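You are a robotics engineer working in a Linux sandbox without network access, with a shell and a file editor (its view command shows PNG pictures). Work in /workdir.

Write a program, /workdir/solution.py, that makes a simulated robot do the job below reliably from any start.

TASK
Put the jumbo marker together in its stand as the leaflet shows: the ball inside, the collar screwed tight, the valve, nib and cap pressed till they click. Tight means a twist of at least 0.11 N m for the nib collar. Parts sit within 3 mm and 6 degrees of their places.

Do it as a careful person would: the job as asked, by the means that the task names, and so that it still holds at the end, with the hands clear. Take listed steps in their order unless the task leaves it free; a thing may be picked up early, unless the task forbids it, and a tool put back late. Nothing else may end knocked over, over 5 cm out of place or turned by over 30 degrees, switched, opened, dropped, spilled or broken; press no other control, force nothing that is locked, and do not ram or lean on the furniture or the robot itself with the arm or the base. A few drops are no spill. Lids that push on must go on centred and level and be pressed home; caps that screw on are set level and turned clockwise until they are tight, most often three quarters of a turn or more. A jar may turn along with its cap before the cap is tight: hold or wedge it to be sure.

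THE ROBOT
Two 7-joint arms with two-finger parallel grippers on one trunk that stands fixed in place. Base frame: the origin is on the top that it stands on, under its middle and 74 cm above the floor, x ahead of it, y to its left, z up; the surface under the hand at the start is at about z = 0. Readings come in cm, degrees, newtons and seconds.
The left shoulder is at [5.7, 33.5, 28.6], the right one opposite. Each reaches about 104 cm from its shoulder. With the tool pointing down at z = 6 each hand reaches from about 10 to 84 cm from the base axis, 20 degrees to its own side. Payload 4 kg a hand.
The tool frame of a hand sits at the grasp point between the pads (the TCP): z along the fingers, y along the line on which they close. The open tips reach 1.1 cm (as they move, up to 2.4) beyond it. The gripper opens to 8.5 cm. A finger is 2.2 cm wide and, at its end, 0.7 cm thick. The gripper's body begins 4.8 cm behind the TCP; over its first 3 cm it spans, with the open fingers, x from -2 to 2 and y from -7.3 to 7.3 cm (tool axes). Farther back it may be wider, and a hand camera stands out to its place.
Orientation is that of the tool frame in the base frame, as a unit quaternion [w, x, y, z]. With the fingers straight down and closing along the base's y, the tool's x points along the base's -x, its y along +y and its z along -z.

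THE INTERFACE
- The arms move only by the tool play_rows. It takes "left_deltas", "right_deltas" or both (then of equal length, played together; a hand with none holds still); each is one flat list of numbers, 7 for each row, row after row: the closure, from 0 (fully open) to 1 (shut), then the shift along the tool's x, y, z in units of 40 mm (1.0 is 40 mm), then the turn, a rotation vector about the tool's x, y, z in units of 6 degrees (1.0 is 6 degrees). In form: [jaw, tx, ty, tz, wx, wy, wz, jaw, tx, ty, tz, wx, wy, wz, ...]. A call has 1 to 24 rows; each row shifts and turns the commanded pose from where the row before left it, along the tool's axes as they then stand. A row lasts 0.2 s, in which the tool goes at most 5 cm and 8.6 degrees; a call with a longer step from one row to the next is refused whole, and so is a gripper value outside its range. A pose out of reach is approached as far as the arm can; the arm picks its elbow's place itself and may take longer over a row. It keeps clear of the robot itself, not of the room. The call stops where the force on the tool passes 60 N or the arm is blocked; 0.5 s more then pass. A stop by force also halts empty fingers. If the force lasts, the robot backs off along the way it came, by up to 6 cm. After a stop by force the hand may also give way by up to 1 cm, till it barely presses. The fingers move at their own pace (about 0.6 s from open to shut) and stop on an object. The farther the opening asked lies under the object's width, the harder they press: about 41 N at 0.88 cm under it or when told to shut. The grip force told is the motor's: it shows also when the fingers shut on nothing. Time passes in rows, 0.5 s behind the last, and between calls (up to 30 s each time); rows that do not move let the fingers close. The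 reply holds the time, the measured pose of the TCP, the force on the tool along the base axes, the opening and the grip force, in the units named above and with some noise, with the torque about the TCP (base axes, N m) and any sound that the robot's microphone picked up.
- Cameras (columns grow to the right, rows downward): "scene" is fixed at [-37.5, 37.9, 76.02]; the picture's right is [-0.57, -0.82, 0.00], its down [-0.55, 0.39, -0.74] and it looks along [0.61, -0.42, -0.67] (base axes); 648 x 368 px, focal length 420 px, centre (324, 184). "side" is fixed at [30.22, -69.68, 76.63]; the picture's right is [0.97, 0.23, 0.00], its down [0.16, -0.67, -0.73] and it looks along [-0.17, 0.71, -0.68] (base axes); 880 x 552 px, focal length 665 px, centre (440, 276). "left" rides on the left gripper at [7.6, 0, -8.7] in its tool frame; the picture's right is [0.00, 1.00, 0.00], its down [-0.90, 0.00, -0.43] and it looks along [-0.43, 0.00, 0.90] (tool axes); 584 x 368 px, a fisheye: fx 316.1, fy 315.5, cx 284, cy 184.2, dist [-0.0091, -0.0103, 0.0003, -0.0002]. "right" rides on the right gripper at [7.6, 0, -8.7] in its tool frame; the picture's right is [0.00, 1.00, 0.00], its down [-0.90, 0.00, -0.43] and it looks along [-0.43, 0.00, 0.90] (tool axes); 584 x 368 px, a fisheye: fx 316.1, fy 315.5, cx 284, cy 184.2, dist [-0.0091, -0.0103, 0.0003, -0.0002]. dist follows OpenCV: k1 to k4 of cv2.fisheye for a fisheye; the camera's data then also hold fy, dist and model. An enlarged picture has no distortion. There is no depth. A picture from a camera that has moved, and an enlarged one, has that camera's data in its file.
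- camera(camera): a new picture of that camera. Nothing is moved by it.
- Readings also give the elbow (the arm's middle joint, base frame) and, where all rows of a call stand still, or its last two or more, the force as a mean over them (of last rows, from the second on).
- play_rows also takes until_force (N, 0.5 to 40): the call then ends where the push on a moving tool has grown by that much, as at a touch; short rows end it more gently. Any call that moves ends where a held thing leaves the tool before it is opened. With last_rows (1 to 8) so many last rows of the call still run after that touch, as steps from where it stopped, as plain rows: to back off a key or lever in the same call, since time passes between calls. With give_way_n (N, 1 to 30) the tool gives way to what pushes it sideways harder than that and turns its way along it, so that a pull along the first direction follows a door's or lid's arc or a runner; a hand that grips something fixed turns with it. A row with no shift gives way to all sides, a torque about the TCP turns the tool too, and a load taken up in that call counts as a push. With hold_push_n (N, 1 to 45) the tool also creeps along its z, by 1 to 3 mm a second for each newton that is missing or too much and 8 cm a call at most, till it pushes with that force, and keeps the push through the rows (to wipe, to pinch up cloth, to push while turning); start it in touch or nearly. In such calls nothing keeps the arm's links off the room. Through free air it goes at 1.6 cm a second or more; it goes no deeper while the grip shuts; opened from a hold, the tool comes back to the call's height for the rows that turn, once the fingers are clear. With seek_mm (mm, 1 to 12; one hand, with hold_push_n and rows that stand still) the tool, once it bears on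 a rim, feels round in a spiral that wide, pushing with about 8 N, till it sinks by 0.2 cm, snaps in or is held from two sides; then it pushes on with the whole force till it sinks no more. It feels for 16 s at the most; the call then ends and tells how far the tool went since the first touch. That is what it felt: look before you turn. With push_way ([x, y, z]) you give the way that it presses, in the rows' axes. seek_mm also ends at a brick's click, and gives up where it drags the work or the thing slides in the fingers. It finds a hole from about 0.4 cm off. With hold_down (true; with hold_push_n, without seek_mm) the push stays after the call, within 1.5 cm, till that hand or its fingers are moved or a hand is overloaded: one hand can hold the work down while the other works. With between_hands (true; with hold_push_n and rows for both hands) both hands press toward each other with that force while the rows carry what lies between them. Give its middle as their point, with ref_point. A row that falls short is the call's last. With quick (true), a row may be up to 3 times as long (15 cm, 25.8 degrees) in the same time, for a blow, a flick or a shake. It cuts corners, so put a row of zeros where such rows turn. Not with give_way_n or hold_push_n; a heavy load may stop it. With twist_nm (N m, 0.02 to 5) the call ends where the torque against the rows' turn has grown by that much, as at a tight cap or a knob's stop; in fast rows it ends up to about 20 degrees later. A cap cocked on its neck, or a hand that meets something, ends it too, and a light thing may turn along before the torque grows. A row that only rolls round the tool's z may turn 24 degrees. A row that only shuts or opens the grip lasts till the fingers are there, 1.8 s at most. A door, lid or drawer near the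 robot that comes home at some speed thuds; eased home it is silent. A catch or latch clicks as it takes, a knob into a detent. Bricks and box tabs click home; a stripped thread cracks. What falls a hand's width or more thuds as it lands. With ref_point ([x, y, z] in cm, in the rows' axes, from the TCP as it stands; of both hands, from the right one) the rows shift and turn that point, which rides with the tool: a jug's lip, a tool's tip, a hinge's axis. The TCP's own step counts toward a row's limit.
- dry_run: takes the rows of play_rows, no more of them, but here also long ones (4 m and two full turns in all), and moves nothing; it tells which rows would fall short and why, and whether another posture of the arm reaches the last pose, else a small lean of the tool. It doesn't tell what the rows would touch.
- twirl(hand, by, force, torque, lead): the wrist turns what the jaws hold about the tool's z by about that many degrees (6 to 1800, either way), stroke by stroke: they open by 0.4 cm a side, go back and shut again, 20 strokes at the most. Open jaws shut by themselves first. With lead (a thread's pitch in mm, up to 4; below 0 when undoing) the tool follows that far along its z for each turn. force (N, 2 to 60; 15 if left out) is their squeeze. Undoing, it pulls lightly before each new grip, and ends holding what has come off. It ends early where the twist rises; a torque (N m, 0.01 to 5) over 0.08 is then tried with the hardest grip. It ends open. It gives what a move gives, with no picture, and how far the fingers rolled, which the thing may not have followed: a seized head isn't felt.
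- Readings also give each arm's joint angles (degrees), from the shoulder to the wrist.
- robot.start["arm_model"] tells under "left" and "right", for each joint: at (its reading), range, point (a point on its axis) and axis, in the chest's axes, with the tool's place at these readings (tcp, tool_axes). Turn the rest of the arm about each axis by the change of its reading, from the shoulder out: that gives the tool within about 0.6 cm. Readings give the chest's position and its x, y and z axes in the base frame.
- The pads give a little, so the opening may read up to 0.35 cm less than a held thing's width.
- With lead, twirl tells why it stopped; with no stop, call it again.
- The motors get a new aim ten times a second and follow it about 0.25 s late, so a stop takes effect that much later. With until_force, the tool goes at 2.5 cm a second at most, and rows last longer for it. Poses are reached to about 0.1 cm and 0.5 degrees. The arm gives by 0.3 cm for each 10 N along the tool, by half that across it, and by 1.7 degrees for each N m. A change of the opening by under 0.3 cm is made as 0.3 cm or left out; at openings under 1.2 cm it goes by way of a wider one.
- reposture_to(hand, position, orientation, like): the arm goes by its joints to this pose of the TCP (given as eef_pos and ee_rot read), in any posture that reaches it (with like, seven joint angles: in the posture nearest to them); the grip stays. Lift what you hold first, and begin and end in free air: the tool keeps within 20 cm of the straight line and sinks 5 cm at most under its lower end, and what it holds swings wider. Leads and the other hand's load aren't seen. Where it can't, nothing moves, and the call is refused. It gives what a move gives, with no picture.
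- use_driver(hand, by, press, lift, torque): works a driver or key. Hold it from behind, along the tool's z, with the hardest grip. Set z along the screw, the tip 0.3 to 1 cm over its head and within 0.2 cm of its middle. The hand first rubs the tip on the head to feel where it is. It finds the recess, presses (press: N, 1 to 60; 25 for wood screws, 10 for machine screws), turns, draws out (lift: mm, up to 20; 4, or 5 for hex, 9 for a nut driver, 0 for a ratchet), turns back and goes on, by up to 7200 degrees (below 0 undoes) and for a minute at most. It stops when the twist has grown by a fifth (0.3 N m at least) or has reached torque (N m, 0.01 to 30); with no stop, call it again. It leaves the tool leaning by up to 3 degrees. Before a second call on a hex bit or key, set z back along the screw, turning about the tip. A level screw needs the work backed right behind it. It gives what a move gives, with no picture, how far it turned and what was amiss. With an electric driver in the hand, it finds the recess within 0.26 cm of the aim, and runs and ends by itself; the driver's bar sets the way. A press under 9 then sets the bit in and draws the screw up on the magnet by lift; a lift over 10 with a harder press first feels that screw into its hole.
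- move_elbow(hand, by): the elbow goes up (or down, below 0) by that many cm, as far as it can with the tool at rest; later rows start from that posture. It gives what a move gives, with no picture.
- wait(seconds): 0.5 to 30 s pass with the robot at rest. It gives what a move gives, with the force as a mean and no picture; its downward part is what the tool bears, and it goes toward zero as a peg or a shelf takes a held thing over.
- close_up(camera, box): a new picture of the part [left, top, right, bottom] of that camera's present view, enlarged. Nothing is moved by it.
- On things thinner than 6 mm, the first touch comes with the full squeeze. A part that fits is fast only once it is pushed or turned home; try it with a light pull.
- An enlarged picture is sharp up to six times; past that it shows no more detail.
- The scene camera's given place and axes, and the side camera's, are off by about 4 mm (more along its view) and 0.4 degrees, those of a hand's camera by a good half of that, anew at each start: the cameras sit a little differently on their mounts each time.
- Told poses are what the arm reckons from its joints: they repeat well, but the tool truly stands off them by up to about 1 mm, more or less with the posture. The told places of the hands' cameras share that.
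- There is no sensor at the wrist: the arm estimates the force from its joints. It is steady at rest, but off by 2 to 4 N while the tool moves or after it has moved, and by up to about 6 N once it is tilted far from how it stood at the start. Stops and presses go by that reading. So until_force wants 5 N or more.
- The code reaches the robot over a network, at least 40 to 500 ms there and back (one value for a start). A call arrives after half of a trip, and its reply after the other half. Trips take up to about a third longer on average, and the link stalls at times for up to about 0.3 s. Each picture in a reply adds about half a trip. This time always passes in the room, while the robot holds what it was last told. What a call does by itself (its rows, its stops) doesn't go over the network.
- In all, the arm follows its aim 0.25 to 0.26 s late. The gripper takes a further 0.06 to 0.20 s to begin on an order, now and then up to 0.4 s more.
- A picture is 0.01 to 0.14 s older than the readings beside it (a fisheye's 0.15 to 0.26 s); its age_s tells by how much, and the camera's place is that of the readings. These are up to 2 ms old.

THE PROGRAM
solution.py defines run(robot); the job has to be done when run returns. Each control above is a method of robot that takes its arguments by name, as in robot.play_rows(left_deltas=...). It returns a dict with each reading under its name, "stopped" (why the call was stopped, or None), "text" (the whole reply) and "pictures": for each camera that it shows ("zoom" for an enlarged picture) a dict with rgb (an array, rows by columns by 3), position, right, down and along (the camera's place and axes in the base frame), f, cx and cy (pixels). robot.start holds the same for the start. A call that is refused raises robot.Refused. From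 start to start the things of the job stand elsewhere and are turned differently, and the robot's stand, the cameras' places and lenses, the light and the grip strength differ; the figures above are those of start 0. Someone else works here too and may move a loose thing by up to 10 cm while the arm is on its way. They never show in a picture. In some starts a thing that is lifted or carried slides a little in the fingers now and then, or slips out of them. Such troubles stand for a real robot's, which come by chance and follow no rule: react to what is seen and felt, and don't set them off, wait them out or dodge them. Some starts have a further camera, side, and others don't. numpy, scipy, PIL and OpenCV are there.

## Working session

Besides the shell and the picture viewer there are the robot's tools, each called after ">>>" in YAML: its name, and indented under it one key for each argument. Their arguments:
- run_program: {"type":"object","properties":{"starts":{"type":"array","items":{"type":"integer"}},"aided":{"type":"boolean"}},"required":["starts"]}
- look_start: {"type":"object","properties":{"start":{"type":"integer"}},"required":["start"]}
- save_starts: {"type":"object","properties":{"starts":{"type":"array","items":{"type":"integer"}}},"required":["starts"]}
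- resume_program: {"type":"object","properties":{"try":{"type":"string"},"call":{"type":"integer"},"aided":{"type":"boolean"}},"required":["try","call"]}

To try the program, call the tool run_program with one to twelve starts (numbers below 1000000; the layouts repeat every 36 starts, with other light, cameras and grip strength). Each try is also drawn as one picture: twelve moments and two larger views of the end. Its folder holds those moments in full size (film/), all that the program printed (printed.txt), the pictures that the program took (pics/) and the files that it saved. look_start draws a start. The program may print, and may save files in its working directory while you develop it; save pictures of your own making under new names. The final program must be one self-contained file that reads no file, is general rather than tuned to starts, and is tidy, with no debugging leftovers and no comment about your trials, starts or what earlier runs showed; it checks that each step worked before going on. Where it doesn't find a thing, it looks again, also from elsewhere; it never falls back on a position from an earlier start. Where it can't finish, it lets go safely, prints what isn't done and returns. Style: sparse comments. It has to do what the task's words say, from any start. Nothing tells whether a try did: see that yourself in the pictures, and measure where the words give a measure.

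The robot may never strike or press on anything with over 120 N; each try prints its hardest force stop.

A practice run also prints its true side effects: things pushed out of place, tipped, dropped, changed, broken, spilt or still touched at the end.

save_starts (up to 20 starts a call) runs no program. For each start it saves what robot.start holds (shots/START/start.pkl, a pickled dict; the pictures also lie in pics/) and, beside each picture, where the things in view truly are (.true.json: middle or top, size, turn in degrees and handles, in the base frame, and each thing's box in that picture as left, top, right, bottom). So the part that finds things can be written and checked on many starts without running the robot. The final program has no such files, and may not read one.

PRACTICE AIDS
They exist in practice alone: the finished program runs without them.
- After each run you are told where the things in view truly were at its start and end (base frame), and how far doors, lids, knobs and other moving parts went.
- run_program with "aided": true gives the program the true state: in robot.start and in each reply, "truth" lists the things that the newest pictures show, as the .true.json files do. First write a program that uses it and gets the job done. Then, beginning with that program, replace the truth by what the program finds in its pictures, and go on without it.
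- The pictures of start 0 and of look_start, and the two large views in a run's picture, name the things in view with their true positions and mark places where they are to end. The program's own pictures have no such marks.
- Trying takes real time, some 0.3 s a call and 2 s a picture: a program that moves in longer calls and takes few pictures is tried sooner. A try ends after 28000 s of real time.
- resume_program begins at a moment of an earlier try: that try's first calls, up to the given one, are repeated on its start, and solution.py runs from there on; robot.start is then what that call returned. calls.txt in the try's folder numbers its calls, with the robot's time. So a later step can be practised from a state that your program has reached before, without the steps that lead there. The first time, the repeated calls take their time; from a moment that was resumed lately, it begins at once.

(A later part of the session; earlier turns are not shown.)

```bash
cd /workdir && sed -n 268,490p src/job.py
```

```text
            costs += 20 * (alike > 0.9) + (k == len(used) - 1) * 4 * alike ** 2
        with self.staying(other):
            self.look_at(hand, point, [(way, cost) for way, cost in zip(ways, costs) if cost < 12], 23)


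# ---------------------------------------------------------------- the job

HOVER, BACK = 1.8, 4.5


class Job(Bench):

    def __init__(self, robot):
        super().__init__(robot)
        self.resting, self.mishaps = None, 0
        self.setbacks = Trouble, robot.Refused, ValueError, cv2.error

    def over_marker(self, hand, part, held):
        """Goals at which a held part hangs upright over the marker, with room to go down and to let go."""
        space, goals = self.space(hand, part.width + 1.2, (BARREL_PART,), alone=True), []
        across = unit(self.cell.arms[OTHER[hand]].foot - self.cell.arms[hand].foot)
        for azimuth in range(0, 360, 12):
            p, r = upright(held, azimuth, self.centre + UP * (self.top + HOVER))
            low = p - UP * (self.top + HOVER - part.placed)
            onward = np.array([low, low - r[:, 2] * BACK])
            room = space.hand_clearance(onward, r).min()
            if room > 0.8:
                goals.append(Goal(p, r, 2 * max(0, 0.4 - r[:, 2] @ across) + 0.5 * max(0, 3 - room), [(q, r) for q in onward]))
        return goals

    def approaches(self, hand, part, found, margin=0.12):
        """Goals from which the open fingers get to these grips; the note has the grip, the way back and the opening."""
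        arm, surfaces, goals = self.cell.arms[hand], self.room.surfaces(), []
        things = Obstacles(self.fixtures((part,)), self.cell.arms[OTHER[hand]].column())
        everything = Obstacles(surfaces, things, part.obstacle(self.loose[part]))
        for width in {grip.note for grip in found}:
            left = [grip for grip in found if grip.note == width]
            for spare, price in ((0.0, None), (1.4, 0.0), (0.9, 0.4), (0.5, 1.2)):
                if not left:
                    break
                p, r, shape = np.array([g.p for g in left]), np.array([g.r for g in left]), hand_spheres(width + spare)
                room = Space(arm, things, shape).hand_clearance(p, r)
                free = (room > 0.12) & (Space(arm, surfaces, shape).hand_clearance(p, r) > margin)
                if not spare:
                    left = [grip for grip, good in zip(left, free) if good]
                    continue
                done = np.zeros(len(left), bool)
                for ways in (np.tile(UP, (len(left), 1)), -r[:, :, 2]):
                    k = np.flatnonzero(free & ~done)
                    for back in (BACK, 0.0, 0.7, 1.5, 2.5):
                        need = 0.65 if back == BACK else margin - 0.02
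                        k = k[Space(arm, everything, shape).hand_clearance(p[k] + ways[k] * back, r[k]) > need]
                    done[k] = True
                    goals += [Goal(p[i] + ways[i] * BACK, r[i], left[i].cost + price + 4 * max(0, 0.6 - room[i]),
                                   [(p[i], r[i])], (left[i], ways[i], width + spare)) for i in k]
                left = [grip for grip, good in zip(left, done & (room > 0.6)) if not good]
        return goals

    def grip_goals(self, hand, part):
        """Approaches to a loose part after which this hand can also set it on the marker."""
        pose, later, goals = self.loose[part], {}, []
        for goal in self.approaches(hand, part, ball_grips(pose) if part is BALL_PART else grips(part, pose)):
            held = pose.seen_from(goal.note[0].p, goal.r)
            kind = tuple(np.round(held.axis * 20))
            if kind not in later:
                best = self.space(hand, part.width, alone=True).ranked(
                    self.over_marker(hand, part, held), self.cell.joints(hand), count=1) if part.piece else [goal]
                later[kind] = 0.5 * best[0].cost if best else None, self.cell.rng.uniform(0, min(self.mishaps, 2))
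            if later[kind][0] is not None:
                goals.append(goal._replace(cost=goal.cost + sum(later[kind])))
        return goals

    def pick(self, hand, part, goals):
        cell, shape, planned = self.cell, part.shape, self.loose[part]
        cell.grip(hand, goals[0].note[2])
        grip, way, gap = self.travel(hand, goals).note
        cell.grip(hand, gap)
        say('grip', part.name, hand, grip.p, 'axis in tool', grip.r.T @ planned.axis, 'z', grip.r[:, 2], 'way', way, gap, grip.cost)
        if part is BALL_PART:
            seen = self.ball_near([cell.close_up(hand, shape.middle(planned), 2.5)], shape.middle(planned))
        else:
            seen = self.glance(hand, shape, planned, turn=10)
        if seen.score < (0.4 if part.piece else 0.6) or np.linalg.norm(seen.foot - planned.foot) > 0.7:
            raise Trouble(f"the {part.name} is not where it was")
        turn = swing(planned.axis, seen.axis)
        p, r = seen.foot + turn @ (grip.p - planned.foot), turn @ grip.r
        cell.shift(hand, p + way * 3, r)
        cell.shift(hand, p, r, step=0.15, until_force=8)
        if np.linalg.norm(cell.pose(hand)[0] - p) < 0.35 and max(0.65, grip.note - 0.7) < cell.grip(hand, 0) < grip.note + 0.25:
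            held = seen.seen_from(*cell.pose(hand))
            if part.piece and abs(held.axis[1]) < 0.5:
                held = Pose(held.foot * [1, 0, 1], held.axis * [1, 0, 1])
            self.load[hand] = part, held
            del self.loose[part]
        else:
            cell.grip(hand, gap)
        cell.shift(hand, p + way * BACK, r, step=0.7)
        if not self.load[hand]:
            raise Trouble(f"the fingers missed the {part.name}")
        self.check_load(hand)

    def options(self, part, goals_of):
        """The hands that can get at a part, each with its best goals; the better hand comes first."""
        found = [(hand, self.space(hand, part.width + 1.4, alone=True).ranked(goals_of(hand, part), self.cell.joints(hand), -1))
                 for hand in HANDS]
        say('options', part.name, [(h, [round(float(g.cost), 1) for g in goals[:2]]) for h, goals in found])
        return sorted([(hand, goals[:8]) for hand, goals in found if goals], key=lambda option: option[1][0].cost)

    def take(self, part, goals_of):
        """Picks a part up, if a hand can; tells which hand."""
        for hand, goals in self.options(part, goals_of):
            with suppress(NoWay):
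                self.pick(hand, part, goals)
                return hand

    def lay_down(self, hand):
        """Lays the held part flat on a free spot of the board."""
        cell, (part, held), goals = self.cell, self.load[hand], []
        shape, things = part.shape, Obstacles(self.fixtures(), cell.columns())
        spots = self.room.place(block_of(range(-3, 13, 3), [*range(-19, 9, 3)], [BOARD_TOP]))
        room = np.minimum(things.distance(spots + UP * 2), 8)
        hand_room = Space(cell.arms[hand], self.room.surfaces(), hand_spheres(cell.gap(hand)))
        for k in np.argsort(0.1 * np.linalg.norm(spots - self.centre, axis=1) - room)[:4]:
            for azimuth, roll in product(range(0, 360, 30), (0, -15, 15, -30, 30)):
                pose = shape.posed(spots[k], heading(azimuth, shape.rest))
                pose.foot[2] += BOARD_TOP - np.vstack(shape.placed(pose.foot, pose.axis))[:, 2].min()
                r = spin(pose.axis, roll) @ frame(pose.axis, -UP) @ frame(held.axis, [1e-3, 0, 1]).T
                p = pose.foot - r @ held.foot
                goals.append(Goal(p + UP * BACK, r, 8 - room[k] + 5 * max(0, 0.1 - hand_room.hand_clearance(p, r)), [(p, r)], pose))
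        goal = self.travel(hand, goals)
        cell.shift(hand, goal.p - UP * (BACK - 1.2))
        cell.shift(hand, goal.p - UP * (BACK + 0.1), step=0.1, until_force=8)
        self.load[hand], self.loose[part] = None, goal.note
        cell.grip(hand, cell.gap(hand) + 1.2)
        cell.shift(hand, goal.p)

    def clear(self, part):
        """Lays a part that cannot be gripped as it lies elsewhere, or else a neighbour that is in the way."""
        def distance(other):
            return np.linalg.norm(other.shape.middle(self.loose[other]) - part.shape.middle(self.loose[part]))

        near = sorted([other for other in self.loose if other.piece and distance(other) < 6], key=distance)
        for margin, other in product((0.12, 0.0, -0.12), near):
            found = rough_grips(other, self.loose[other])
            hand = self.take(other, lambda hand, _: self.approaches(hand, other, found, margin))
            if hand:
                return self.lay_down(hand)
        raise Trouble(f"the {part.name} cannot be reached")

    def fetch(self, part):
        """Picks a loose part up so that it can go on the marker; tells with which hand."""
        if part not in self.loose:
            raise Trouble(f"the {part.name} is not to be seen")
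        for _ in range(3):
            if part is not BALL_PART:
                self.inspect(self.nearer_hands(self.loose[part].foot)[0], part)
            hand = self.take(part, self.grip_goals)
            if hand:
                return hand
            self.clear(part)
        raise Trouble(f"the {part.name} cannot be gripped")

    def align(self, hand, height):
        """Brings the held part upright over the marker, with its lower end at this height."""
        cell, foot = self.cell, self.centre + UP * height
        for _ in range(3):
            now, (p, r) = self.load[hand][1].moved(*cell.pose(hand)), cell.aim[hand]
            if np.linalg.norm(flat(now.foot - foot)) < 0.04 and abs(now.foot[2] - height) < 0.15 and now.axis[2] > 0.99995:
                break
            turn = swing(now.axis, UP)
            cell.shift(hand, foot + turn @ (p - now.foot), turn @ r, step=0.5)
            self.check_load(hand)

    def crown_view(self, hand, point, covered):
        """A close view of the marker's top, and the point at which it shows the crown's upper end."""
        shape, pose = self.crown()
        view = self.cell.close_up(hand, point, 6)
        hidden = view.hidden.copy()
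        view.hide(covered, 0.25)
        seen = slid([view], shape, pose, across(view, pose.foot, 1.2, 0.1))
        seen = fit([view], shape, seen, tied(shape, pose, frame(pose.foot - view.at), [3, 3, 0.02], [0.1] * 3))
        say('  crown', seen.foot - pose.foot, seen.score)
        snap('crown', view, [(shape, seen)])
        view.hidden = hidden
        return (view, seen.at(shape.length)) if seen.score > 0.4 else None

    def anchored(self, view, spot):
        """The view, shifted so that it shows the crown just where it is taken to be."""
        shape, pose = self.crown()
        top, view = pose.at(shape.length), copy(view)
        view.at = top - unit(spot - view.at) * np.linalg.norm(top - view.at)
        return view

    def sight(self, hand, whim):
        """The other hand's camera measures how the held part hangs against the marker."""
        cell, other, (part, held) = self.cell, OTHER[hand], self.load[hand]
        point, used, found = self.centre + UP * (self.top + 0.8), [], []
        for attempt in range(4):
            self.side_view(other, point, used, whim)
            self.check_load(hand)
            p, r = cell.pose(hand)
            used.append(point - cell.pose(other)[0] - cell.pose(other)[1] @ LENS)
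            shape, guess = part.gripped(r), held.moved(p, r)
            found += filter(None, [self.crown_view(other, point, shape.placed(guess.foot, guess.axis))])
            pairs = [(a, found[-1]) for a in found[:-1] if 35 < angle_between(flat(a[0].at - point), flat(found[-1][0].at - point)) < 145]
            for pair in pairs[::-1]:
                crown, pose = self.crown()
                self.centre = flat(crossing([(view.at, spot) for view, spot in pair], pose.at(crown.length), (2, 2, 0.1)))
                views, pads = [self.anchored(*seen) for seen in pair], p + r[:, 2] * 1.8
                slipped = [Pose(guess.foot - pads, guess.axis, -0.003 * abs(a)).moved(pads, spin(r[:, 1], a)) for a in range(-48, 49, 8)]
                poses = [refined(views, shape, guess, r[:, 1]), likeliest(views, shape, slipped, 1.4, r[:, 1])]
                for pose in poses:
                    pose.score += 0.12 * (np.linalg.norm(pose.foot - guess.foot) < 0.3 and angle_between(pose.axis, guess.axis) < 3.5)
                pose = best_of(poses)
                say('sight', pose.foot - guess.foot, angle_between(pose.axis, guess.axis), pose.score, 'centre', self.centre, tru('barrel'), tru(part.name))
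                for v in views: snap('sight', v, [(shape, pose), self.crown()])
                if pose.score > 0.7 - 0.05 * min(attempt + self.mishaps, 5):
                    self.load[hand] = part, pose.seen_from(p, r)
                    return pose
        raise Trouble(f"the {part.name} and the marker are not to be seen together")

    def lined_up(self, hand):
        """A last look from where the other hand is: has nothing shifted?"""
```

```bash
cd /workdir && sed -n 1,305p src/vis.py
```

```text
# ---------------------------------------------------------------- pictures

class View:
    """A picture with its camera; hidden marks what fingers cover."""

    def __init__(self, picture, offset=np.zeros(3)):
        self.rgb = picture["rgb"]
        self.axes = np.column_stack([picture["right"], picture["down"], picture["along"]])
        self.axes = Rotation.from_matrix(self.axes).as_matrix()
        self.at = picture["position"] + self.axes @ offset
        self.focal = np.array([picture["f"], picture.get("fy", picture["f"])])
        self.centre = np.array([picture["cx"], picture["cy"]]) - 0.5
        self.bend = picture["dist"] if picture.get("model") == "fisheye" else None
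        self.size = np.array(self.rgb.shape[1::-1])
        self.hidden = np.zeros(self.rgb.shape[:2], np.uint8)
        self.keys = {}

    def project(self, points):
        p = (np.asarray(points, float) - self.at) @ self.axes
        if self.bend is None:
            return p[..., :2] / np.maximum(p[..., 2:], 0.5) * self.focal + self.centre
        r = np.linalg.norm(p[..., :2], axis=-1, keepdims=True) + 1e-9
        t = np.arctan2(r, p[..., 2:])
        t = t * (1 + sum(k * np.minimum(t, 1.4) ** (2 * i + 2) for i, k in enumerate(self.bend)))
        return p[..., :2] / r * t * self.focal + self.centre

    def scale(self, point):
        """Pixels to a cm at this point."""
        across = frame(point - self.at)[:, :2].T * 0.1
        return math.sqrt(abs(np.linalg.det(self.project(point + across) - self.project(point)))) * 10

    def shows(self, point, radius):
        return bool(np.isfinite(self.sample("white", self.project(point + radius * np.vstack([np.eye(3), -np.eye(3)])))).all())

    def hide(self, pieces, grow=0.0):
        for piece in pieces:
            piece = piece[(piece - self.at) @ self.axes[:, 2] > 1]
            if len(piece) > 2:
                hull = cv2.convexHull(np.int32(np.clip(self.project(piece), -9000, 9000)))
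                cv2.fillConvexPoly(self.hidden, hull, 1)
                if grow:
                    cv2.polylines(self.hidden, [hull], True, 1, int(2 * grow * self.scale(piece.mean(0))) + 1)

    def key(self, name):
        """An image that is high where the colour is of this kind; a clear edge is a step of about 1."""
        if name not in self.keys:
            r, g, b = cv2.split(cv2.GaussianBlur(np.float32(self.rgb), (0, 0), 0.8))
            total = r + g + b + 30
            self.keys[name] = {"orange": lambda: (2 * r - g - b) / total * 4.5,
                               "blue": lambda: (b - r) / total * 6,
                               "dark": lambda: -np.log(np.maximum(r, g) + 15) * 2.8,
                               "white": lambda: np.log(np.minimum(g, b) + 15) * 4.5,
                               "wood": lambda: (r - b) / total * 6}[name]()
        return self.keys[name]

    def sample(self, name, pixels):
        """The key at these pixels, nan where it cannot be seen."""
        grid = np.float32(pixels.reshape(len(pixels), -1, 2))
        value = cv2.remap(self.key(name), grid, None, cv2.INTER_LINEAR, borderMode=cv2.BORDER_REPLICATE)
        value[cv2.remap(self.hidden, grid, None, cv2.INTER_NEAREST, borderValue=1) > 0] = np.nan
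        return value.reshape(pixels.shape[:-1])


class Shape:
    """A thing made of convex pieces, round about its z.

    Keys are those that may fall at its outline, profiles list heights and radii, rest is its slope as it lies.
    """

    def __init__(self, keys, *profiles, rest=0.0):
        self.keys, self.profiles, self.rest, self.squash = keys, profiles, rest, np.eye(3)
        t = np.linspace(0, 2 * np.pi, 40, endpoint=False)
        self.pieces = [np.vstack([np.stack([r * np.cos(t), r * np.sin(t), h + 0 * t], 1) for h, r in profile])
                       for profile in profiles]
        self.length, self.radius = np.vstack(profiles).max(0)

    def placed(self, foot, axis):
        return [foot + piece @ frame(axis).T @ self.squash for piece in self.pieces]

    def above(self, height):
        return Shape(self.keys, *[[(max(h, height), r) for h, r in profile]
                                    for profile in self.profiles if profile[-1][0] > height])

    def posed(self, middle, axis, score=0.0):
        return Pose(middle - unit(axis) * self.length / 2, axis, score)

    def middle(self, pose):
        return pose.at(self.length / 2)


def sphere(keys, radius):
    return Shape(keys, [(radius * (1 - math.cos(t)), radius * math.sin(t)) for t in np.linspace(0, np.pi, 15)])


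PALE = "white", "blue"
VALVE = Shape(("orange",), [(0, 0.585), (0.2, 0.772), (2.2, 0.772)], [(2.2, 1.015), (2.4, 1.015)],
              [(2.4, 0.597), (3.34, 0.597), (3.4, 0.54)], rest=6.6)
COLLAR = Shape(("dark",), [(0, 1.335), (0.045, 1.38), (1.64, 1.38), (1.7, 1.315)],
               [(1.7, 1.082), (3.63, 1.082), (4.0, 0.957)], rest=-8.6)
NIB = Shape(PALE, [(0, 0.495), (0.105, 0.595), (3.05, 0.595), (3.35, 0.52), (3.57, 0.33), (3.65, 0.05)])
CAP = Shape(("blue",), [(0, 1.37), (0.035, 1.402), (4.7, 1.402), (4.92, 1.24)])
BARREL = Shape(PALE, [(0, 1.31), (5.12, 1.31), (5.27, 1.265)], [(5.27, 1.05), (6.31, 1.05), (6.5, 0.985)])
STAND = Shape(("dark",), [(0, 4.0), (0.8, 4.0)])
# The ball is a mirror: dark between the pads or in the barrel; in the open, a pale patch shows within its rim.
BALL, GLINT = sphere(("dark",), 0.6), sphere(PALE, 0.48)
BOARD_TOP, BLOCK_TOP, MOUTH = 1.2, 2.4, 13.0
LEVELS = 0.0, BOARD_TOP, BLOCK_TOP
BLUENESS = {"orange": (-9, -1.3), "dark": (-0.75, 0.75), "white": (-0.75, 0.75), "blue": (0.9, 9)}


def outline(view, pieces, spacing):
    """Points on the outline of convex pieces, and the outward normals there in the picture."""
    pixels = [view.project(piece) for piece in pieces]
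    hulls = [cv2.convexHull(np.float32(u), returnPoints=False)[:, 0] for u in pixels]
    found = []
    for i, (piece, u, hull) in enumerate(zip(pieces, pixels, hulls)):
        after = np.roll(hull, -1)
        edge = u[after] - u[hull]
        length = np.linalg.norm(edge, axis=1) + 1e-9
        run = np.cumsum(length)
        at = np.arange(spacing / 2, run[-1], spacing)
        k = np.searchsorted(run, at)
        t = (1 - (run[k] - at) / length[k])[:, None]
        points = piece[hull[k]] * (1 - t) + piece[after[k]] * t
        normals = edge[k, ::-1] * [1, -1] / length[k, None]
        beyond, keep = view.project(points) + normals * 1.5, np.ones(len(k), bool)
        for j, (v, other) in enumerate(zip(pixels, hulls)):
            if j != i:
                side = (v[np.roll(other, -1)] - v[other])[:, ::-1] * [1, -1]
                keep &= (beyond @ side.T > (v[other] * side).sum(1)).any(1)
        found.append((points[keep], normals[keep]))
    return np.vstack([f[0] for f in found]), np.vstack([f[1] for f in found])


def edges(view, keys, pixels, normals, reach):
    """How far along each normal a key falls most steeply, and by how much."""
    steps = np.arange(-int(reach) - 4, int(reach) + 5)
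    line = pixels[:, None] + steps[:, None] * normals[:, None]
    profile = np.mean([[view.sample(key, line + k * normals[:, None, ::-1] * [1, -1]) for key in keys] for k in (-1.2, 0, 1.2)], 0)
    fall = np.nan_to_num(profile[..., :-4] + profile[..., 1:-3] - profile[..., 3:-1] - profile[..., 4:]).max(0) * 0.6
    steps = steps[2:-2]
    peak = (fall[:, 1:-1] >= fall[:, :-2]) & (fall[:, 1:-1] >= fall[:, 2:])
    liking = np.sqrt(np.maximum(fall[:, 1:-1], 0)) * peak * np.exp(-0.5 * (steps[1:-1] / reach) ** 2)
    k, rows = liking.argmax(1) + 1, np.arange(len(pixels))
    before, top, after = fall[rows, k - 1], fall[rows, k], fall[rows, k + 1]
    shift = steps[k] + np.clip(0.5 * (before - after) / (before - 2 * top + after - 1e-9), -1, 1)
    seen = np.isfinite(profile[0, :, len(steps) // 2:len(steps) // 2 + 5]).all(1)
    return shift, np.clip(top, 0, 1) * (liking.max(1) > 0) * seen, seen


class Pose:
    """Where a round thing is: the middle of its lower end, and the way to its upper end."""

    def __init__(self, foot, axis, score=0.0):
        self.foot, self.axis, self.score = np.asarray(foot, float), unit(axis), score

    def at(self, height):
        return self.foot + self.axis * height

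    def moved(self, p, r):
        return Pose(p + r @ self.foot, r @ self.axis, self.score)

    def seen_from(self, p, r):
        return Pose(r.T @ (self.foot - p), r.T @ self.axis, self.score)


def lattice(first, second, reach, step=0.1):
    grid = np.arange(-reach, reach + step / 2, step)
    return (grid[:, None, None] * first + grid[:, None] * second).reshape(-1, 3)


def contrast(view, keys, pixels, side):
    """How clearly a key falls across these pixels, from -0.5 to 1; nan where they cannot be seen."""
    return np.clip(np.max([view.sample(key, pixels - side) - view.sample(key, pixels + side) for key in keys], 0), -0.5, 1)


def slid(views, shape, pose, shifts):
    """The pose with the shift that puts its outline best on the pictures."""
    middle, score = shape.middle(pose), 0
    for view in views:
        scale = view.scale(middle)
        points, normals = outline(view, shape.placed(pose.foot, pose.axis), 0.2 * scale)
        pixels = view.project(points) + (view.project(middle + shifts) - view.project(middle))[:, None]
        step = contrast(view, shape.keys, pixels, normals * max(0.13 * scale, 1.5))
        score += np.nansum(step, 1) / (np.isfinite(step).sum(1) + 0.15 * len(points))
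    return Pose(pose.foot + shifts[score.argmax()], pose.axis, score.max() / len(views))


def across(view, point, reach, step):
    return lattice(*frame(point - view.at)[:, :2].T, reach, step)


def best_of(poses):
    return max(poses, key=lambda pose: pose.score)


def fit(views, shape, pose, stiffness, reach=0.4):
    """Refines a pose on the outlines. stiffness(pose) gives rows on (shift, turn) and what they should come to."""
    # Cameras are a little off, so the thing may slip in each picture, at a price.
    size, slips, price = 6 + 3 * len(views), [], [np.eye(6) * 1e-3]
    for view in views:
        ray = shape.middle(pose) - view.at
        slips.append(slid([view], shape, pose, across(view, pose.foot, reach, 0.08)).foot - pose.foot)
        price.append(frame(ray) / np.square([0.002, 0.002, 0.02]) @ frame(ray).T / (ray @ ray))
    slips, price = np.array(slips), block_diag(*price)
    for reach in (0.3, 0.25, 0.2, 0.15, 0.12, 0.08, 0.05, 0.05):
        middle, hits = shape.middle(pose), []
        held, wanted = stiffness(pose)
        normal, target = price.copy(), -price[:, 6:] @ slips.ravel()
        normal[:6, :6] += held.T @ held
        target[:6] += held.T @ wanted
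        for i, (view, slip) in enumerate(zip(views, slips)):
            scale = view.scale(middle)
            points, normals = outline(view, shape.placed(pose.foot + slip, pose.axis), max(2.0, 0.05 * scale))
            pixels = view.project(points)
            span = max(2.5, reach * scale)
            shift, weight, seen = edges(view, shape.keys, pixels, normals, span)
            grad = np.stack([((view.project(points + 0.01 * e) - pixels) * normals).sum(1) for e in np.eye(3)], 1) * 100 / scale
            rows = np.zeros((len(points), size))
            rows[:, :3], rows[:, 3:6], rows[:, 6 + 3 * i:9 + 3 * i] = grad, np.cross(points - middle - slip, grad), grad
            weight = weight / (1 + (shift / (0.4 * span)) ** 2) ** 2 / max(0.06, 3 / scale) ** 2
            normal += rows.T @ (rows * weight[:, None])
            target += rows.T @ (shift / scale * weight)
            hits.append(((abs(shift) < max(1.0, 0.025 * scale)) & (weight > 0)).sum() / (seen.sum() + 5))
        step = np.linalg.solve(normal, target)
        turn = Rotation.from_rotvec(step[3:6]).as_matrix()
        pose = Pose(middle + step[:3] + turn @ (pose.foot - middle), turn @ pose.axis, (min(hits) + np.mean(hits)) / 2)
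        slips += step[6:].reshape(-1, 3)
    return pose


def tied(shape, anchor, ways, give, lean):
    """Springs that hold a pose near an anchor: give (cm) along the columns of ways, lean (degrees) about them."""
    def stiffness(pose):
        rows = np.kron(np.eye(2), ways.T) / np.concatenate([give, np.radians(lean)])[:, None]
        miss = shape.middle(anchor) - shape.middle(pose)
        return rows, rows @ np.concatenate([miss, np.cross(pose.axis, anchor.axis)])
    return stiffness


def directions(step):
    return [heading(a, e) for e in np.arange(-90, 91, step)
            for a in np.linspace(0, 360, max(1, round(360 / step * math.cos(math.radians(e)))), endpoint=False)]


def crossing(rays, guess, doubt):
    """The point nearest to rays (eye, point); a guess, doubted by so many cm along x, y and z, steadies it."""
    normal = np.diag(0.01 / np.square(doubt))
    target = normal @ guess
    for eye, point in rays:
        across = np.eye(3) - np.outer(unit(point - eye), unit(point - eye))
        normal, target = normal + across, target + across @ point
    return np.linalg.solve(normal, target)


def way_round(views, shape, pose):
    """How much better, up to 1, the pictures show the ends where the pose has them than the other way round."""
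    steps = [], []
    for view in views:
        own = fit([view], shape, pose, tied(shape, pose, frame(pose.foot - view.at), [9, 9, 0.3], [1, 1, 9]))
        scale, rivals = view.scale(own.foot), (own, shape.posed(shape.middle(own), -own.axis))
        lines = [outline(view, shape.placed(rival.foot, rival.axis), 1.0) for rival in rivals]
        pixels = [view.project(points) for points, _ in lines]
        apart = np.linalg.norm(pixels[0][:, None] - pixels[1], axis=-1)
        for k in (0, 1):
            differs = apart.min(1 - k) > 0.055 * scale
            if differs.any():
                steps[k].extend(contrast(view, shape.keys, pixels[k][differs], lines[k][1][differs] * max(0.04 * scale, 1.5)))
    mine, rival = (np.nansum(step) / (np.isfinite(step).sum() + 10) for step in steps)
    return mine - rival


def refined(views, shape, pose, hinge=None):
    """A fit that turns freely only about a hinge, if there is one; a single view allows only turns on the table."""
    hinge = UP if len(views) == 1 else hinge
    lean = 30 if hinge is None else 0.5
    return fit(views, shape, pose, tied(shape, pose, frame(UP if hinge is None else hinge), [1, 1, 0.5], [lean, lean, 30]))


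def likeliest(views, shape, guesses, reach, hinge=None):
    """The best pose within reach of some guesses, whose scores count toward them."""
    rough = []
    for guess in guesses:
        near = shape.middle(guess)
        seen = [slid([view], shape, guess, across(view, near, reach, 0.2)) for view in views]
        middle = crossing([(view.at, shape.middle(pose)) for view, pose in zip(views, seen)], near, (5, 5, 0.5))
        rough.append(shape.posed(middle, guess.axis, np.mean([pose.score for pose in seen]) + guess.score))
    rough.sort(key=lambda pose: -pose.score)
    return refined(views, shape, best_of(refined(views, shape, pose, hinge) for pose in rough[:4]), hinge)


def locate(views, shape, near, reach):
    """The pose of a thing that lies any way round near a point, most likely flat; its lowest point is set on the ground."""
    guesses = [shape.posed(near, heading(a, shape.rest), 0.04) for a in range(0, 360, 10)]
    pose = likeliest(views, shape, guesses + [shape.posed(near, axis) for axis in directions(20)], reach)
    if way_round(views, shape, pose) < 0:
        pose = refined(views, shape, shape.posed(shape.middle(pose), -pose.axis))
    over = np.vstack(shape.placed(pose.foot, pose.axis))[:, 2].min() - np.array(LEVELS)
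    over = over[abs(over).argmin()]
    return Pose(pose.foot - UP * over, pose.axis, pose.score) if abs(over) < 0.35 else pose


def spots(view, shape, grid):
```

```bash
cd /workdir && cat src/cell.py src/plan.py
```

```text
# ---------------------------------------------------------------- the robot in its room

SLABS = ((np.array([4.0, 0, 0]), (12.0, 24.0), BOARD_TOP), (np.array([2.0, 15.0, 0]), (7.5, 2.2), BLOCK_TOP))
SLAB_MARKS = np.vstack([rim_marks([middle + (i * half[0], j * half[1], top)
                                   for i, j in ((-1, -1), (1, -1), (1, 1), (-1, 1), (-1, -1))], sign)
                        for (middle, half, top), sign in zip(SLABS, (1, -1))])
DIMPLE = 7.2, 15.0, 2.9
LEAFLET_LEAN, LEAFLET_HALF = 36.07, (21.0, 16.4)
LEAFLET_MARKS = rim_marks([(7.1, 21, 9.7), (0, 21, 0), (0, -21, 0), (7.1, -21, 9.7)], 1)


class Room:
    """The furniture round the board. Its frame has the stand's usual place at the origin and x toward the window."""

    def __init__(self, views, earlier=None):
        self.board, self.score = placement(views, SLAB_MARKS, earlier.board, (2, 2, 4), 0.7) if earlier else (None, 0)
        if self.score < 0.45:
            self.board, self.score = placement(views, SLAB_MARKS, (25, 0, 5), (22, 32, 80), 2.2)
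        self.origin, self.axes = flat(self.board), spin(UP, self.board[2])
        self.leaflet, self.leaflet_score = placement(
            views, LEAFLET_MARKS, [*self.place([23, 0, 0])[:2], self.board[2]], (15, 15, 14), 1.2)
        if earlier and self.leaflet_score < min(0.5, earlier.leaflet_score + 0.1):
            self.leaflet, self.leaflet_score = earlier.leaflet, earlier.leaflet_score

    def place(self, local):
        return self.origin + np.asarray(local, float) @ self.axes.T

    def local(self, point):
        return (point - self.origin) @ self.axes

    def ground(self, points):
        at = self.local(points)
        height = np.zeros(at.shape[:-1])
        for middle, half, top in SLABS:
            height = np.where((abs(at - middle)[..., :2] - 0.3 < half).all(-1), top, height)
        return height

    def grid(self):
        xs, ys = np.arange(-32, 30, 0.25), np.arange(-52, 52, 0.25)
        return self.place(block_of(xs, ys, [1.6])).reshape(len(xs), len(ys), 3)

    def surfaces(self):
        found = Obstacles()
        found.box([0, 0, -10], np.eye(3), [300, 300, 10])
        for middle, half, top in SLABS:
            found.box(self.place(middle), self.axes, [half[0] + 0.12, half[1] + 0.12, top])
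        return found

    def furniture(self, margin=0.6):
        found = Obstacles()
        found.box(self.place([63, 0, 0]), self.axes, [20, 300, 300])
        found.box(self.place([35, -104, 0]), self.axes, [19, 50, 31], 1.5)
        found.box(self.place([35, -104, 0]), self.axes, [12, 48, 44], 1.5)
        found.box(self.place([0, 135, 0]), self.axes, [100, 50, 50])
        seen = self.leaflet_score > 0.25
        foot, yaw = (flat(self.leaflet), self.leaflet[2]) if seen else (self.place([18, 0, 0]), self.board[2])
        axes = spin(UP, yaw) @ spin([0, 1, 0], LEAFLET_LEAN)
        found.box(foot + axes @ [3, 0, LEAFLET_HALF[1]], axes, [3, LEAFLET_HALF[0] + 12 * (not seen), LEAFLET_HALF[1]], margin)
        return found


def mast():
    found = Obstacles()
    found.capsule([-1.4, 0, 10], [-15.7, 0, 72], 3.2)
    found.capsule([-14, 0, 84], [-11, 0, 84], 10)
    found.capsule([0, 0, 0], [0, 0, 4], 5.4)
    found.box([-1.5, 0, 8.8], np.eye(3), [9, 3, 1.5], 0.7)
    return found


class Cell:
    """The robot's calls, with what is known of its state."""

    def __init__(self, robot):
        self.robot, self.reading, self.heard = robot, robot.start, ""
        chest = np.array(robot.start["chest position"])
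        self.arms = {h: Arm(robot.start["arm_model"][h], chest) for h in HANDS}
        self.aim = {h: self.pose(h) for h in HANDS}
        self.closure = {h: 0.0 for h in HANDS}
        self.lens = {h: robot.start["pictures"][h] for h in HANDS}
        self.offset = {h: mount_error(View(self.lens[h]), *self.pose(h), self.gap(h)) for h in HANDS}
        self.rng = np.random.default_rng(0)

    def pose(self, hand):
        w, x, y, z = self.reading[hand + "_ee_rot"]
        return np.array(self.reading[hand + "_eef_pos"]), Rotation.from_quat([x, y, z, w]).as_matrix()

    def joints(self, hand):
        return np.radians(self.reading[hand + "_joint angles"])

    def gap(self, hand):
        return self.reading[hand + "_finger_gap"]

    def force(self, hand):
        return np.array(self.reading[hand + "_contact_force"])

    def call(self, name, **arguments):
        self.reading = getattr(self.robot, name)(**arguments)
        self.heard += "".join(line for line in self.reading["text"].splitlines() if line.startswith("heard"))
        return self.reading["stopped"]

    def play(self, hand, rows, **options):
        for i in range(0, len(rows), 24):
            self.closure[hand] = rows[i][0]
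            stopped = self.call("play_rows", **{hand + "_deltas": [float(v) for v in np.ravel(rows[i:i + 24])]}, **options)
            if stopped:
                return stopped

    def shift(self, hand, p, r=None, step=2.0, still=0, **options):
        """Moves the tool straight to a pose; tells why it was stopped, if it was."""
        p0, r0 = self.aim[hand]
        r = r0 if r is None else r
        turn = Rotation.from_matrix(r0.T @ r).as_rotvec()
        n = max(1, math.ceil(np.linalg.norm(p - p0) / step), math.ceil(math.degrees(np.linalg.norm(turn)) / 5))
        rows = [[self.closure[hand], *((p - p0) @ r0 @ Rotation.from_rotvec(turn * i / n).as_matrix() / n / 4),
                 *(np.degrees(turn) / n / 6)] for i in range(n)]
        stopped = self.play(hand, rows + [[self.closure[hand]] + [0] * 6] * still, **options)
        self.aim[hand] = self.pose(hand) if stopped else (np.array(p, float), r)
        return stopped

    def grip(self, hand, gap):
        closure = float(np.clip(1 - gap / FULL_GAP, 0, 1))
        if closure != self.closure[hand]:
            self.play(hand, [[closure] + [0] * 6])
        return self.gap(hand)

    def hop(self, hand, goal, halvings=2):
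        """Goes to a posture close by, in halves if that is refused; tells whether the arm then stands as asked."""
        p, r, points, _ = (v[0] for v in self.arms[hand].forward(goal[None]))
        x, y, z, w = Rotation.from_matrix(r).as_quat().tolist()
        try:
            stopped = self.call("reposture_to", hand=hand, position=p.tolist(), orientation=[w, x, y, z],
                                like=np.degrees(goal).tolist())
        except self.robot.Refused:
            return halvings > 0 and all(self.hop(hand, q, halvings - 1) for q in ((self.joints(hand) + goal) / 2, goal))
        self.aim[hand] = self.pose(hand) if stopped else (p, r)
        if stopped:
            raise Trouble(f"the {hand} arm was stopped on its way")
        now = self.joints(hand)
        return np.linalg.norm(self.arms[hand].forward(now[None])[2][0, 3] - points[3]) < 3 and abs(now - goal)[4:].max() < 0.3

    def follow(self, hand, postures):
        """Passes through postures in short hops; if the arm does not take one of these, gives it back."""
        for goal in postures:
            hops = math.ceil(math.degrees(abs((goal - self.joints(hand)) * [1, 1, 1, 1, 0.8, 0.8, 0.4]).max()) / 40)
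            for left in range(hops, 0, -1):
                q = self.joints(hand) + (goal - self.joints(hand)) / left
                if not self.hop(hand, q):
                    return q

    def body(self, hand, q=None):
        """An arm as an obstacle to the other."""
        arm, found = self.arms[hand], Obstacles()
        p, r, points, _ = (v[0] for v in arm.forward((self.joints(hand) if q is None else q)[None]))
        found.capsule(points[1], points[3], 6.8)
        found.capsule(points[3], points[5], 6.3)
        found.capsule(points[5], p - r[:, 2] * 13, 5.0)
        found.box(p + r @ [0, 0, -7.5], r, [2, 7, 4], 1.0)
        found.box(p + r @ [0, 0, -0.5], r, [1.1, 1.4 + self.gap(hand) / 2, 3], 1.0)
        found.box(p + r @ [2, 0, -12.3], r, [7.6, 4.0, 4], 1.0)
        return found

    def gripper(self, hand):
        (p, r), found = self.pose(hand), Obstacles()
        for *centre, radius in hand_spheres(self.gap(hand)):
            found.capsule(p + r @ centre, p + r @ centre, radius)
        return found

    def columns(self):
        return Obstacles(*[arm.column() for arm in self.arms.values()])

    def fingers(self, hand):
        p, r = self.pose(hand)
        return [p + piece @ r.T for piece in finger_pieces(self.gap(hand))]

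    def view(self, hand, picture):
        view = View(picture, self.offset[hand])
        for h in HANDS:
            view.hide(self.fingers(h), 0.06 if h == hand else 0.25)
        return view

    def look(self, hand):
        return self.view(hand, self.robot.camera(camera=hand)["pictures"][hand])

    def close_up(self, hand, point, radius):
        p, r = self.pose(hand)
        along = r @ unit(LENS_WAY)
        whole = View({**self.lens[hand], "position": p + r @ LENS, "right": r[:, 1], "along": along,
                      "down": np.cross(along, r[:, 1])}, self.offset[hand])
        half = radius * whole.scale(point)
        middle = np.clip(whole.project(point), 12, whole.size - 12)
        box = [*np.maximum(middle - half, 0), *np.minimum(middle + half, whole.size)]
        return self.view(hand, self.robot.close_up(camera=hand, box=[int(v) for v in box])["pictures"]["zoom"])


# ---------------------------------------------------------------- grips and viewpoints

class Part:
    """A part and its measures.

    On the part, from its lower end: the piece that the pads take, the lowest they may come, how much sinks out of sight.
    Over the table, of that end: where it is caught by the marker, where it comes to rest, and its seat.
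    """

    def __init__(self, name, shape, width, piece=None, lowest=0.0, sunk=0.0, caught=0.0, placed=0.0, seat=0.0):
        self.name, self.shape, self.width, self.piece, self.lowest = name, shape, width, piece, lowest
        self.showing, self.caught, self.placed, self.seat = shape.above(sunk), caught, placed, seat

    def gripped(self, r):
        """Its shape in a hand that is turned so. Felt is pressed flatter, and may look darker than what is behind."""
        if self.shape is not NIB:
            return self.shape
        shape = Shape(PALE + ("dark",), *NIB.profiles)
        shape.squash = r * [1, 0.895, 1] @ r.T
        return shape

    def spheres(self, pose):
        found = []
        for profile in self.shape.profiles:
            (low, _), (high, _), radius = profile[0], profile[-1], max(r for _, r in profile)
            inset = min(0.6 * radius, (high - low) / 2)
            found += [(*pose.at(h), radius) for h in np.linspace(low + inset, high - inset, int((high - low) / radius) + 1)]
        return np.array(found)

    def obstacle(self, pose):
        found = Obstacles()
        for profile in self.shape.profiles:
            found.cylinder(pose.at(profile[0][0]), pose.at(profile[-1][0]), max(r for _, r in profile))
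        return found


BALL_PART = Part("ball", BALL, 1.2, placed=2.2)
BARREL_PART = Part("barrel", BARREL, 2.62, seat=6.5)
VALVE_PART = Part("valve", VALVE, 1.19, (2.4, 3.35), lowest=2.55, sunk=2.2, caught=12.0, placed=10.93, seat=10.8)
COLLAR_PART = Part("collar", COLLAR, 2.16, (1.7, 3.65), lowest=1.9, caught=12.88, placed=12.7, seat=11.8)
NIB_PART = Part("nib", NIB, 1.19, (0.1, 3.0), lowest=1.7, sunk=1.55, caught=15.0, placed=14.38, seat=14.25)
CAP_PART = Part("cap", CAP, 2.8, (0.0, 4.7), lowest=1.6, caught=14.8, placed=13.66, seat=13.5)
PARTS = BALL_PART, VALVE_PART, COLLAR_PART, NIB_PART, CAP_PART


def reaches(pose, pitches):
    """Ways to come at a round thing from above, rolled about it and pitched toward its lower end."""
    down = frame(pose.axis, -UP + [1e-3, 0, 0])[:, 0]
    for roll in range(-180, 180, 20) if abs(pose.axis[2]) > 0.6 else (0, -6, 6, -12, 12, -20, 20, -30, 30, -40, 40):
        inward = spin(pose.axis, roll) @ down
        for pitch in pitches:
            c, s = math.cos(math.radians(pitch)), math.sin(math.radians(pitch))
            z, x = c * inward - s * pose.axis, c * pose.axis + s * inward
            if z[2] < -0.45:
                yield z, x, c, s, abs(roll) * 0.04 * (1 - abs(pose.axis[2])) + 2.5 * (1 + z[2])


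def covered(along, c, s, depth):
    """How fully, up to 1, the pads cover points of the axis; depth is how far the tips go beyond the point 0."""
    return np.clip((np.minimum(1.1 - abs(along * c), depth + along * s) - 0.1) / 0.4, 0, 1)


def both_sides(tip, z, x, cost, width):
    """A grip with the camera on either side; its note is the width held."""
    return [Goal(tip - z * tip_reach(width), frame(z, k * x), cost + 0.3 * (k < 0), note=width) for k in (1, -1)]


def grips(part, pose):
    """Grips by which a part can be set on the marker."""
    found, along = [], np.arange(*part.piece, 0.05)
    for z, x, c, s, cost in reaches(pose, (0, -10, 10, -20, 20, 30, 40, 50, 60, 75, 90)):
        for depth, higher in product((0.0, 0.15, 0.3, 0.45, 0.6, 0.8, 1.0, 1.25, 1.6), (0.0, 0.5, 1.0)):
            h = part.lowest + higher + 1.1 * c + max(depth * s, 0) + max(-s, 0) * 0.8
            hold = covered(along - h, c, s, depth).sum() * 0.05
            if hold > 0.35:
                found += both_sides(pose.at(h) + z * depth, z, x, cost + 1.2 / hold + 0.3 * (higher - min(depth, 1)), part.width)
    return found


def rough_grips(part, pose):
    """Grips anywhere on a part's sides or on its ends, good enough to lay it elsewhere."""
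    found, length, points = [], part.shape.length, np.vstack(part.shape.placed(pose.foot, pose.axis))
    along = np.arange(0, length, 0.05)
    radii = np.max([np.interp(along, *np.transpose(profile), 0, 0) for profile in part.shape.profiles], 0)
    for z, x, c, s, cost in reaches(pose, (0, -20, 20, -35, 35, -50, 50)):
        for depth, h in product((0.05, 0.2, 0.35, 0.5, 0.8), np.arange(-0.6, length + 0.7, 0.3)):
            cover = covered(along - h, c, s, depth)
            radius = radii[covered(along - h, c, s, depth + 0.5) > 0].max(initial=0.1)
            hold = cover[radii > radius - 0.03].sum() * 0.05
            if hold > 0.17:
                found += both_sides(pose.at(h) + z * depth, z, x, cost + 0.8 / hold + 0.3 * abs(h - length / 2), round(2 * radius, 1))
        for yaw in () if s else (0, -10, 10, -20, 20, -30, 30):
            closing = spin(z, yaw) @ x
            aside, width = np.cross(z, closing), round(np.ptp(points @ closing), 1)
            for depth, off in product((0.2, 0.35, 0.5, 0.8), np.arange(-0.75, 0.8, 0.25)):
                found += both_sides(pose.at(length / 2) + z * depth + aside * off, z, aside,
                                    cost + 0.5 / depth + 2 * abs(off) + 0.08 * abs(yaw), width)
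    return found


def ball_grips(pose):
    return [Goal(BALL.middle(pose) + UP * (tip_reach(1.2) - 0.33), frame(-UP, heading(a)), note=1.2) for a in range(0, 360, 15)]


def upright(held, azimuth, foot):
    """The tool pose, coming from that azimuth, at which a held part stands on foot."""
    across = [0, 0, 1] if abs(held.axis[2]) < 0.9 else [1, 0, 0]
    r = spin(UP, azimuth) @ frame(UP, [-1, 0, 0]) @ frame(held.axis, across).T
    return foot - r @ held.foot, r


def viewpoint(target, way, distance, back, lift=12.0):
    """The tool pose whose camera looks along way at a target, seen lift degrees off the middle, away from the fingers."""
    r = frame(way, back) @ frame(spin([0, 1, 0], lift) @ unit(LENS_WAY), [1, 0, 0]).T
    return target - unit(way) * distance - r @ LENS, r


def sweep(p, gap):
    """The room that a hand takes which points down and turns about its axis."""
    found, spheres = Obstacles(), hand_spheres(gap)
    for z in np.arange(2.5, -26, -1.5):
        reach = np.square(spheres[:, 3]) - np.square(np.maximum(abs(spheres[:, 2] - z + 0.75) - 0.75, 0))
        radius = (np.hypot(*spheres[:, :2].T) + np.sqrt(abs(reach)))[reach > 0].max()
        found.cylinder(p - UP * z, p - UP * (z - 1.5), radius)
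    return found
```

```bash
cd /workdir && cat src/dbg.py tools/lib.py tools/oldrun.py tools/mk.sh tools/sub.py; ls runs | tail -30; ls data; df -h . | tail -1
```

```text
# ================= dev only
import pickle, time, os, traceback
np.set_printoptions(precision=2,suppress=True,linewidth=170)
TRUTH={}; LOG=[]; OUT=globals().get('OUT','.'); RESUME=globals().get('RESUME'); SPY=[None]
NAMES={'valve':'pump valve','collar':'nib collar','nib':'felt nib','cap':'jumbo cap','ball':'mixing ball','barrel':'marker barrel'}
LOGFILE=open('log.txt','w') if OUT=='.' else None
def say(*a): print(*[round(float(x),2) if isinstance(x,(float,np.floating)) else x for x in a],flush=True,file=LOGFILE)
def pack(r):
    r=dict(r); r['pictures']={k:{**p,'rgb':cv2.imencode('.png',p['rgb'])[1].tobytes()} for k,p in (r.get('pictures') or {}).items()}; return r
def unpack(r):
    r=dict(r); r['pictures']={k:{**p,'rgb':cv2.imdecode(np.frombuffer(p['rgb'],np.uint8),1)} for k,p in r['pictures'].items()}; return r
def records(folder):
    out=[]
    with open(folder+'/record.pkl','rb') as f:
        while True:
            try: out.append(pickle.load(f))
            except EOFError: return out
class Spy:
    def __init__(s,robot,tape=None,save=True):
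        s.r=robot; s.Refused=robot.Refused; s.n=0; s.tape=list(tape or []); s.f=open('record.pkl','wb') if save else None; s.t0=time.time(); SPY[0]=s
        s.start=unpack(s.tape.pop(0)[2]) if tape else robot.start; s.keep('start',{},s.start)
    def keep(s,name,k,r):
        if s.f: pickle.dump((name,k,r if isinstance(r,str) else pack(r)),s.f); s.f.flush()
        if not isinstance(r,str):
            for t in r.get('truth',[]) or []: TRUTH[t['name']]=t
    def __getattr__(s,name):
        def f(**k):
            s.n+=1
            try:
                if s.tape:
                    n0,k0,r=s.tape.pop(0)
                    if n0!=name or k0.get('hand')!=k.get('hand') or k0.get('camera')!=k.get('camera'): raise SystemExit('tape differs at %d: %s for %s'%(s.n,name,n0))
                    if isinstance(r,str): raise s.Refused(r)
                    r=unpack(r); k=k0
                else: r=getattr(s.r,name)(**k)
            except s.Refused as e:
                s.keep(name,k,str(e)); say('#%d'%s.n,name,'REFUSED',e); raise
            s.keep(name,k,r)
            if 'time_s' in r and name not in('camera',):
                h=k.get('hand') or ('left' if 'left_deltas' in k else 'right')
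                ex=[l for l in r['text'].split('\n') if not l.startswith(('left_','right_','time_s','chest','left joints','right joints','truth'))]
                if name!='reposture_to' or ex:
                    say('  #%d'%s.n,name[:4],h[0],'t',r['time_s'],r[h+'_eef_pos'],'F',r[h+'_contact_force'],'gap',r[h+'_finger_gap'],r[h+'_grip_force'],{a:b for a,b in k.items() if 'deltas' not in a and name!='reposture_to'} or '',[e[:150] for e in ex] or '')
            return r
        return f
def snap(name,view,items=()):
    im=view.rgb.copy(); im[view.hidden>0]=im[view.hidden>0]*0.8+np.array([0,25,0])
    for shape,pose in items:
        P,N=outline(view,shape.placed(pose.foot,pose.axis),7)
        for u in view.project(P): cv2.circle(im,(int(u[0]*8),int(u[1]*8)),8,(255,0,0),-1,cv2.LINE_AA,3)
    LOG.append(name); cv2.imwrite(OUT+'/v%03d_%03d_%s.jpg'%(len(LOG),SPY[0].n if SPY[0] else 0,name),im[...,::-1],[cv2.IMWRITE_JPEG_QUALITY,90])
def tru(n):
    t=TRUTH.get(NAMES[n]); return (n,t['centre'],'tilt',t['tilt']) if t else ''
plain_run=run
def run(robot):
    spy=Spy(robot,records(RESUME[0])[:RESUME[1]+1] if RESUME else None)
    try: plain_run(spy)
    finally: say('calls',spy.n,'real',round(time.time()-spy.t0),'cpu',round(time.process_time()))
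import sys,glob,os; sys.path.insert(0,'/workdir/tools')
OUT='/tmp/rp'; os.makedirs(OUT,exist_ok=True)
exec(compile(open('/workdir/solution.py').read(),'/workdir/solution.py','exec'))
from tr import truth,start,bframe
class Fake:
    class Refused(Exception): pass
    def __getattr__(s,n): raise SystemExit('tape ended at '+n)
def draw(view,items,size=380):
    im=view.rgb.copy(); im[view.hidden>0]=im[view.hidden>0]*0.6+np.array([0,80,0])
    for shape,pose in items:
        P,N=outline(view,shape.placed(pose.foot,pose.axis),5)
        for u in view.project(P): cv2.circle(im,(int(u[0]*8),int(u[1]*8)),7,(255,0,0),-1,cv2.LINE_AA,3)
    return cv2.resize(im,(size,int(size*im.shape[0]/im.shape[1])),interpolation=cv2.INTER_AREA)
def sheet(ims,n,out='/tmp/a.png'):
    w=max(i.shape[1] for i in ims); h=max(i.shape[0] for i in ims); W=np.zeros((h*((len(ims)+n-1)//n),w*n,3),np.uint8)
    for k,i in enumerate(ims): W[h*(k//n):h*(k//n)+i.shape[0],w*(k%n):w*(k%n)+i.shape[1]]=i
    cv2.imwrite(out,W[...,::-1])
def upto(run,calls):
    """The Job as it stood when the tape ended."""
    import io,contextlib
    spy=Spy(Fake(),records(glob.glob('/workdir/runs/%s*'%run)[0])[:calls+1],False)
    with contextlib.redirect_stdout(io.StringIO()):
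        job=Job(spy)
        try: job.assemble()
        except SystemExit as e: why=e
    print(why); return job
def staged(run,state):
    """A Job set to a saved state (see /tmp/g1.py)."""
    S=pickle.load(open('/workdir/data/%s.pkl'%state,'rb')); job=Job(Spy(Fake(),records(glob.glob('/workdir/runs/%s*'%run)[0])[:1],False))
    job.room.board,job.room.leaflet,job.room.leaflet_score=S['board'],S['leaflet'],0.6; job.room.origin,job.room.axes=flat(S['board']),spin(UP,S['board'][2])
    job.centre,job.top,job.cell.reading=S['centre'],S['top'],S['reading']; job.loose={p:Pose(*S['loose'][p.name]) for p in PARTS if p.name in S['loose']}; return job
# exec after lib.py: OLD(file) gives the globals of an earlier build, replay(G,run) runs it on a tape
import io,contextlib
def OLD(f):
    G={'OUT':'/tmp/rp','__name__':'old'}; exec(compile(open('/workdir/old/'+f).read(),f,'exec'),G); G['snap']=lambda *a:None; G['say']=lambda *a:None; G['print']=lambda *a,**k:None; return G
def replay(G,folder,calls=9999):
    spy=G['Spy'](Fake(),G['records'](folder)[:calls+1],False); G['JOB']=job=G['Job'](spy)
    try: job.assemble()
    except SystemExit as e: print(e)
#!/bin/bash
# mk.sh [extra dev files]: builds the development solution.py
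cd /workdir; cat src/kin.py src/vis.py src/cell.py src/plan.py src/job.py "$@" src/dbg.py > solution.py; python3 -m py_compile solution.py
def sub(path, old, new, count=1):
    path='/workdir/src/'+path; s=open(path).read(); assert old in s, (path, old[:70]); open(path,'w').write(s.replace(old,new,count))
def between(path, a, b, new):
    path='/workdir/src/'+path; s=open(path).read(); i=s.index(a); j=s.index(b,i) if b else len(s); open(path,'w').write(s[:i]+new+s[j:])
027_start184
027_start185
027_start186
027_start187
027_start188
027_start189
028_start144
028_start149
028_start150
028_start169
028_start172
028_start226
028_start228
028_start231
028_start232
028_start233
028_start234
028_start235
029_start169
029_start236
029_start237
029_start238
029_start239
029_start240
029_start242
029_start243
029_start245
029_start246
029_start247
029_start248
ballcases.pkl
cases_145.pkl
cases_155.pkl
sights_026_start144.pkl
sights_026_start145.pkl
sights_026_start149.pkl
sights_026_start150.pkl
sights_026_start151.pkl
sights_026_start152.pkl
sights_026_start153.pkl
sights_026_start155.pkl
sights_026_start157.pkl
sights_026_start158.pkl
sights_026_start169.pkl
sights_026_start172.pkl
sights_028_start144.pkl
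sights_028_start149.pkl
sights_028_start150.pkl
sights_028_start169.pkl
sights_028_start172.pkl
sights_028_start226.pkl
sights_028_start228.pkl
sights_028_start231.pkl
sights_028_start232.pkl
sights_028_start233.pkl
sights_028_start234.pkl
sights_028_start235.pkl
state_169.pkl
/dev/vda        252G  3.6G   78G   5% /
```

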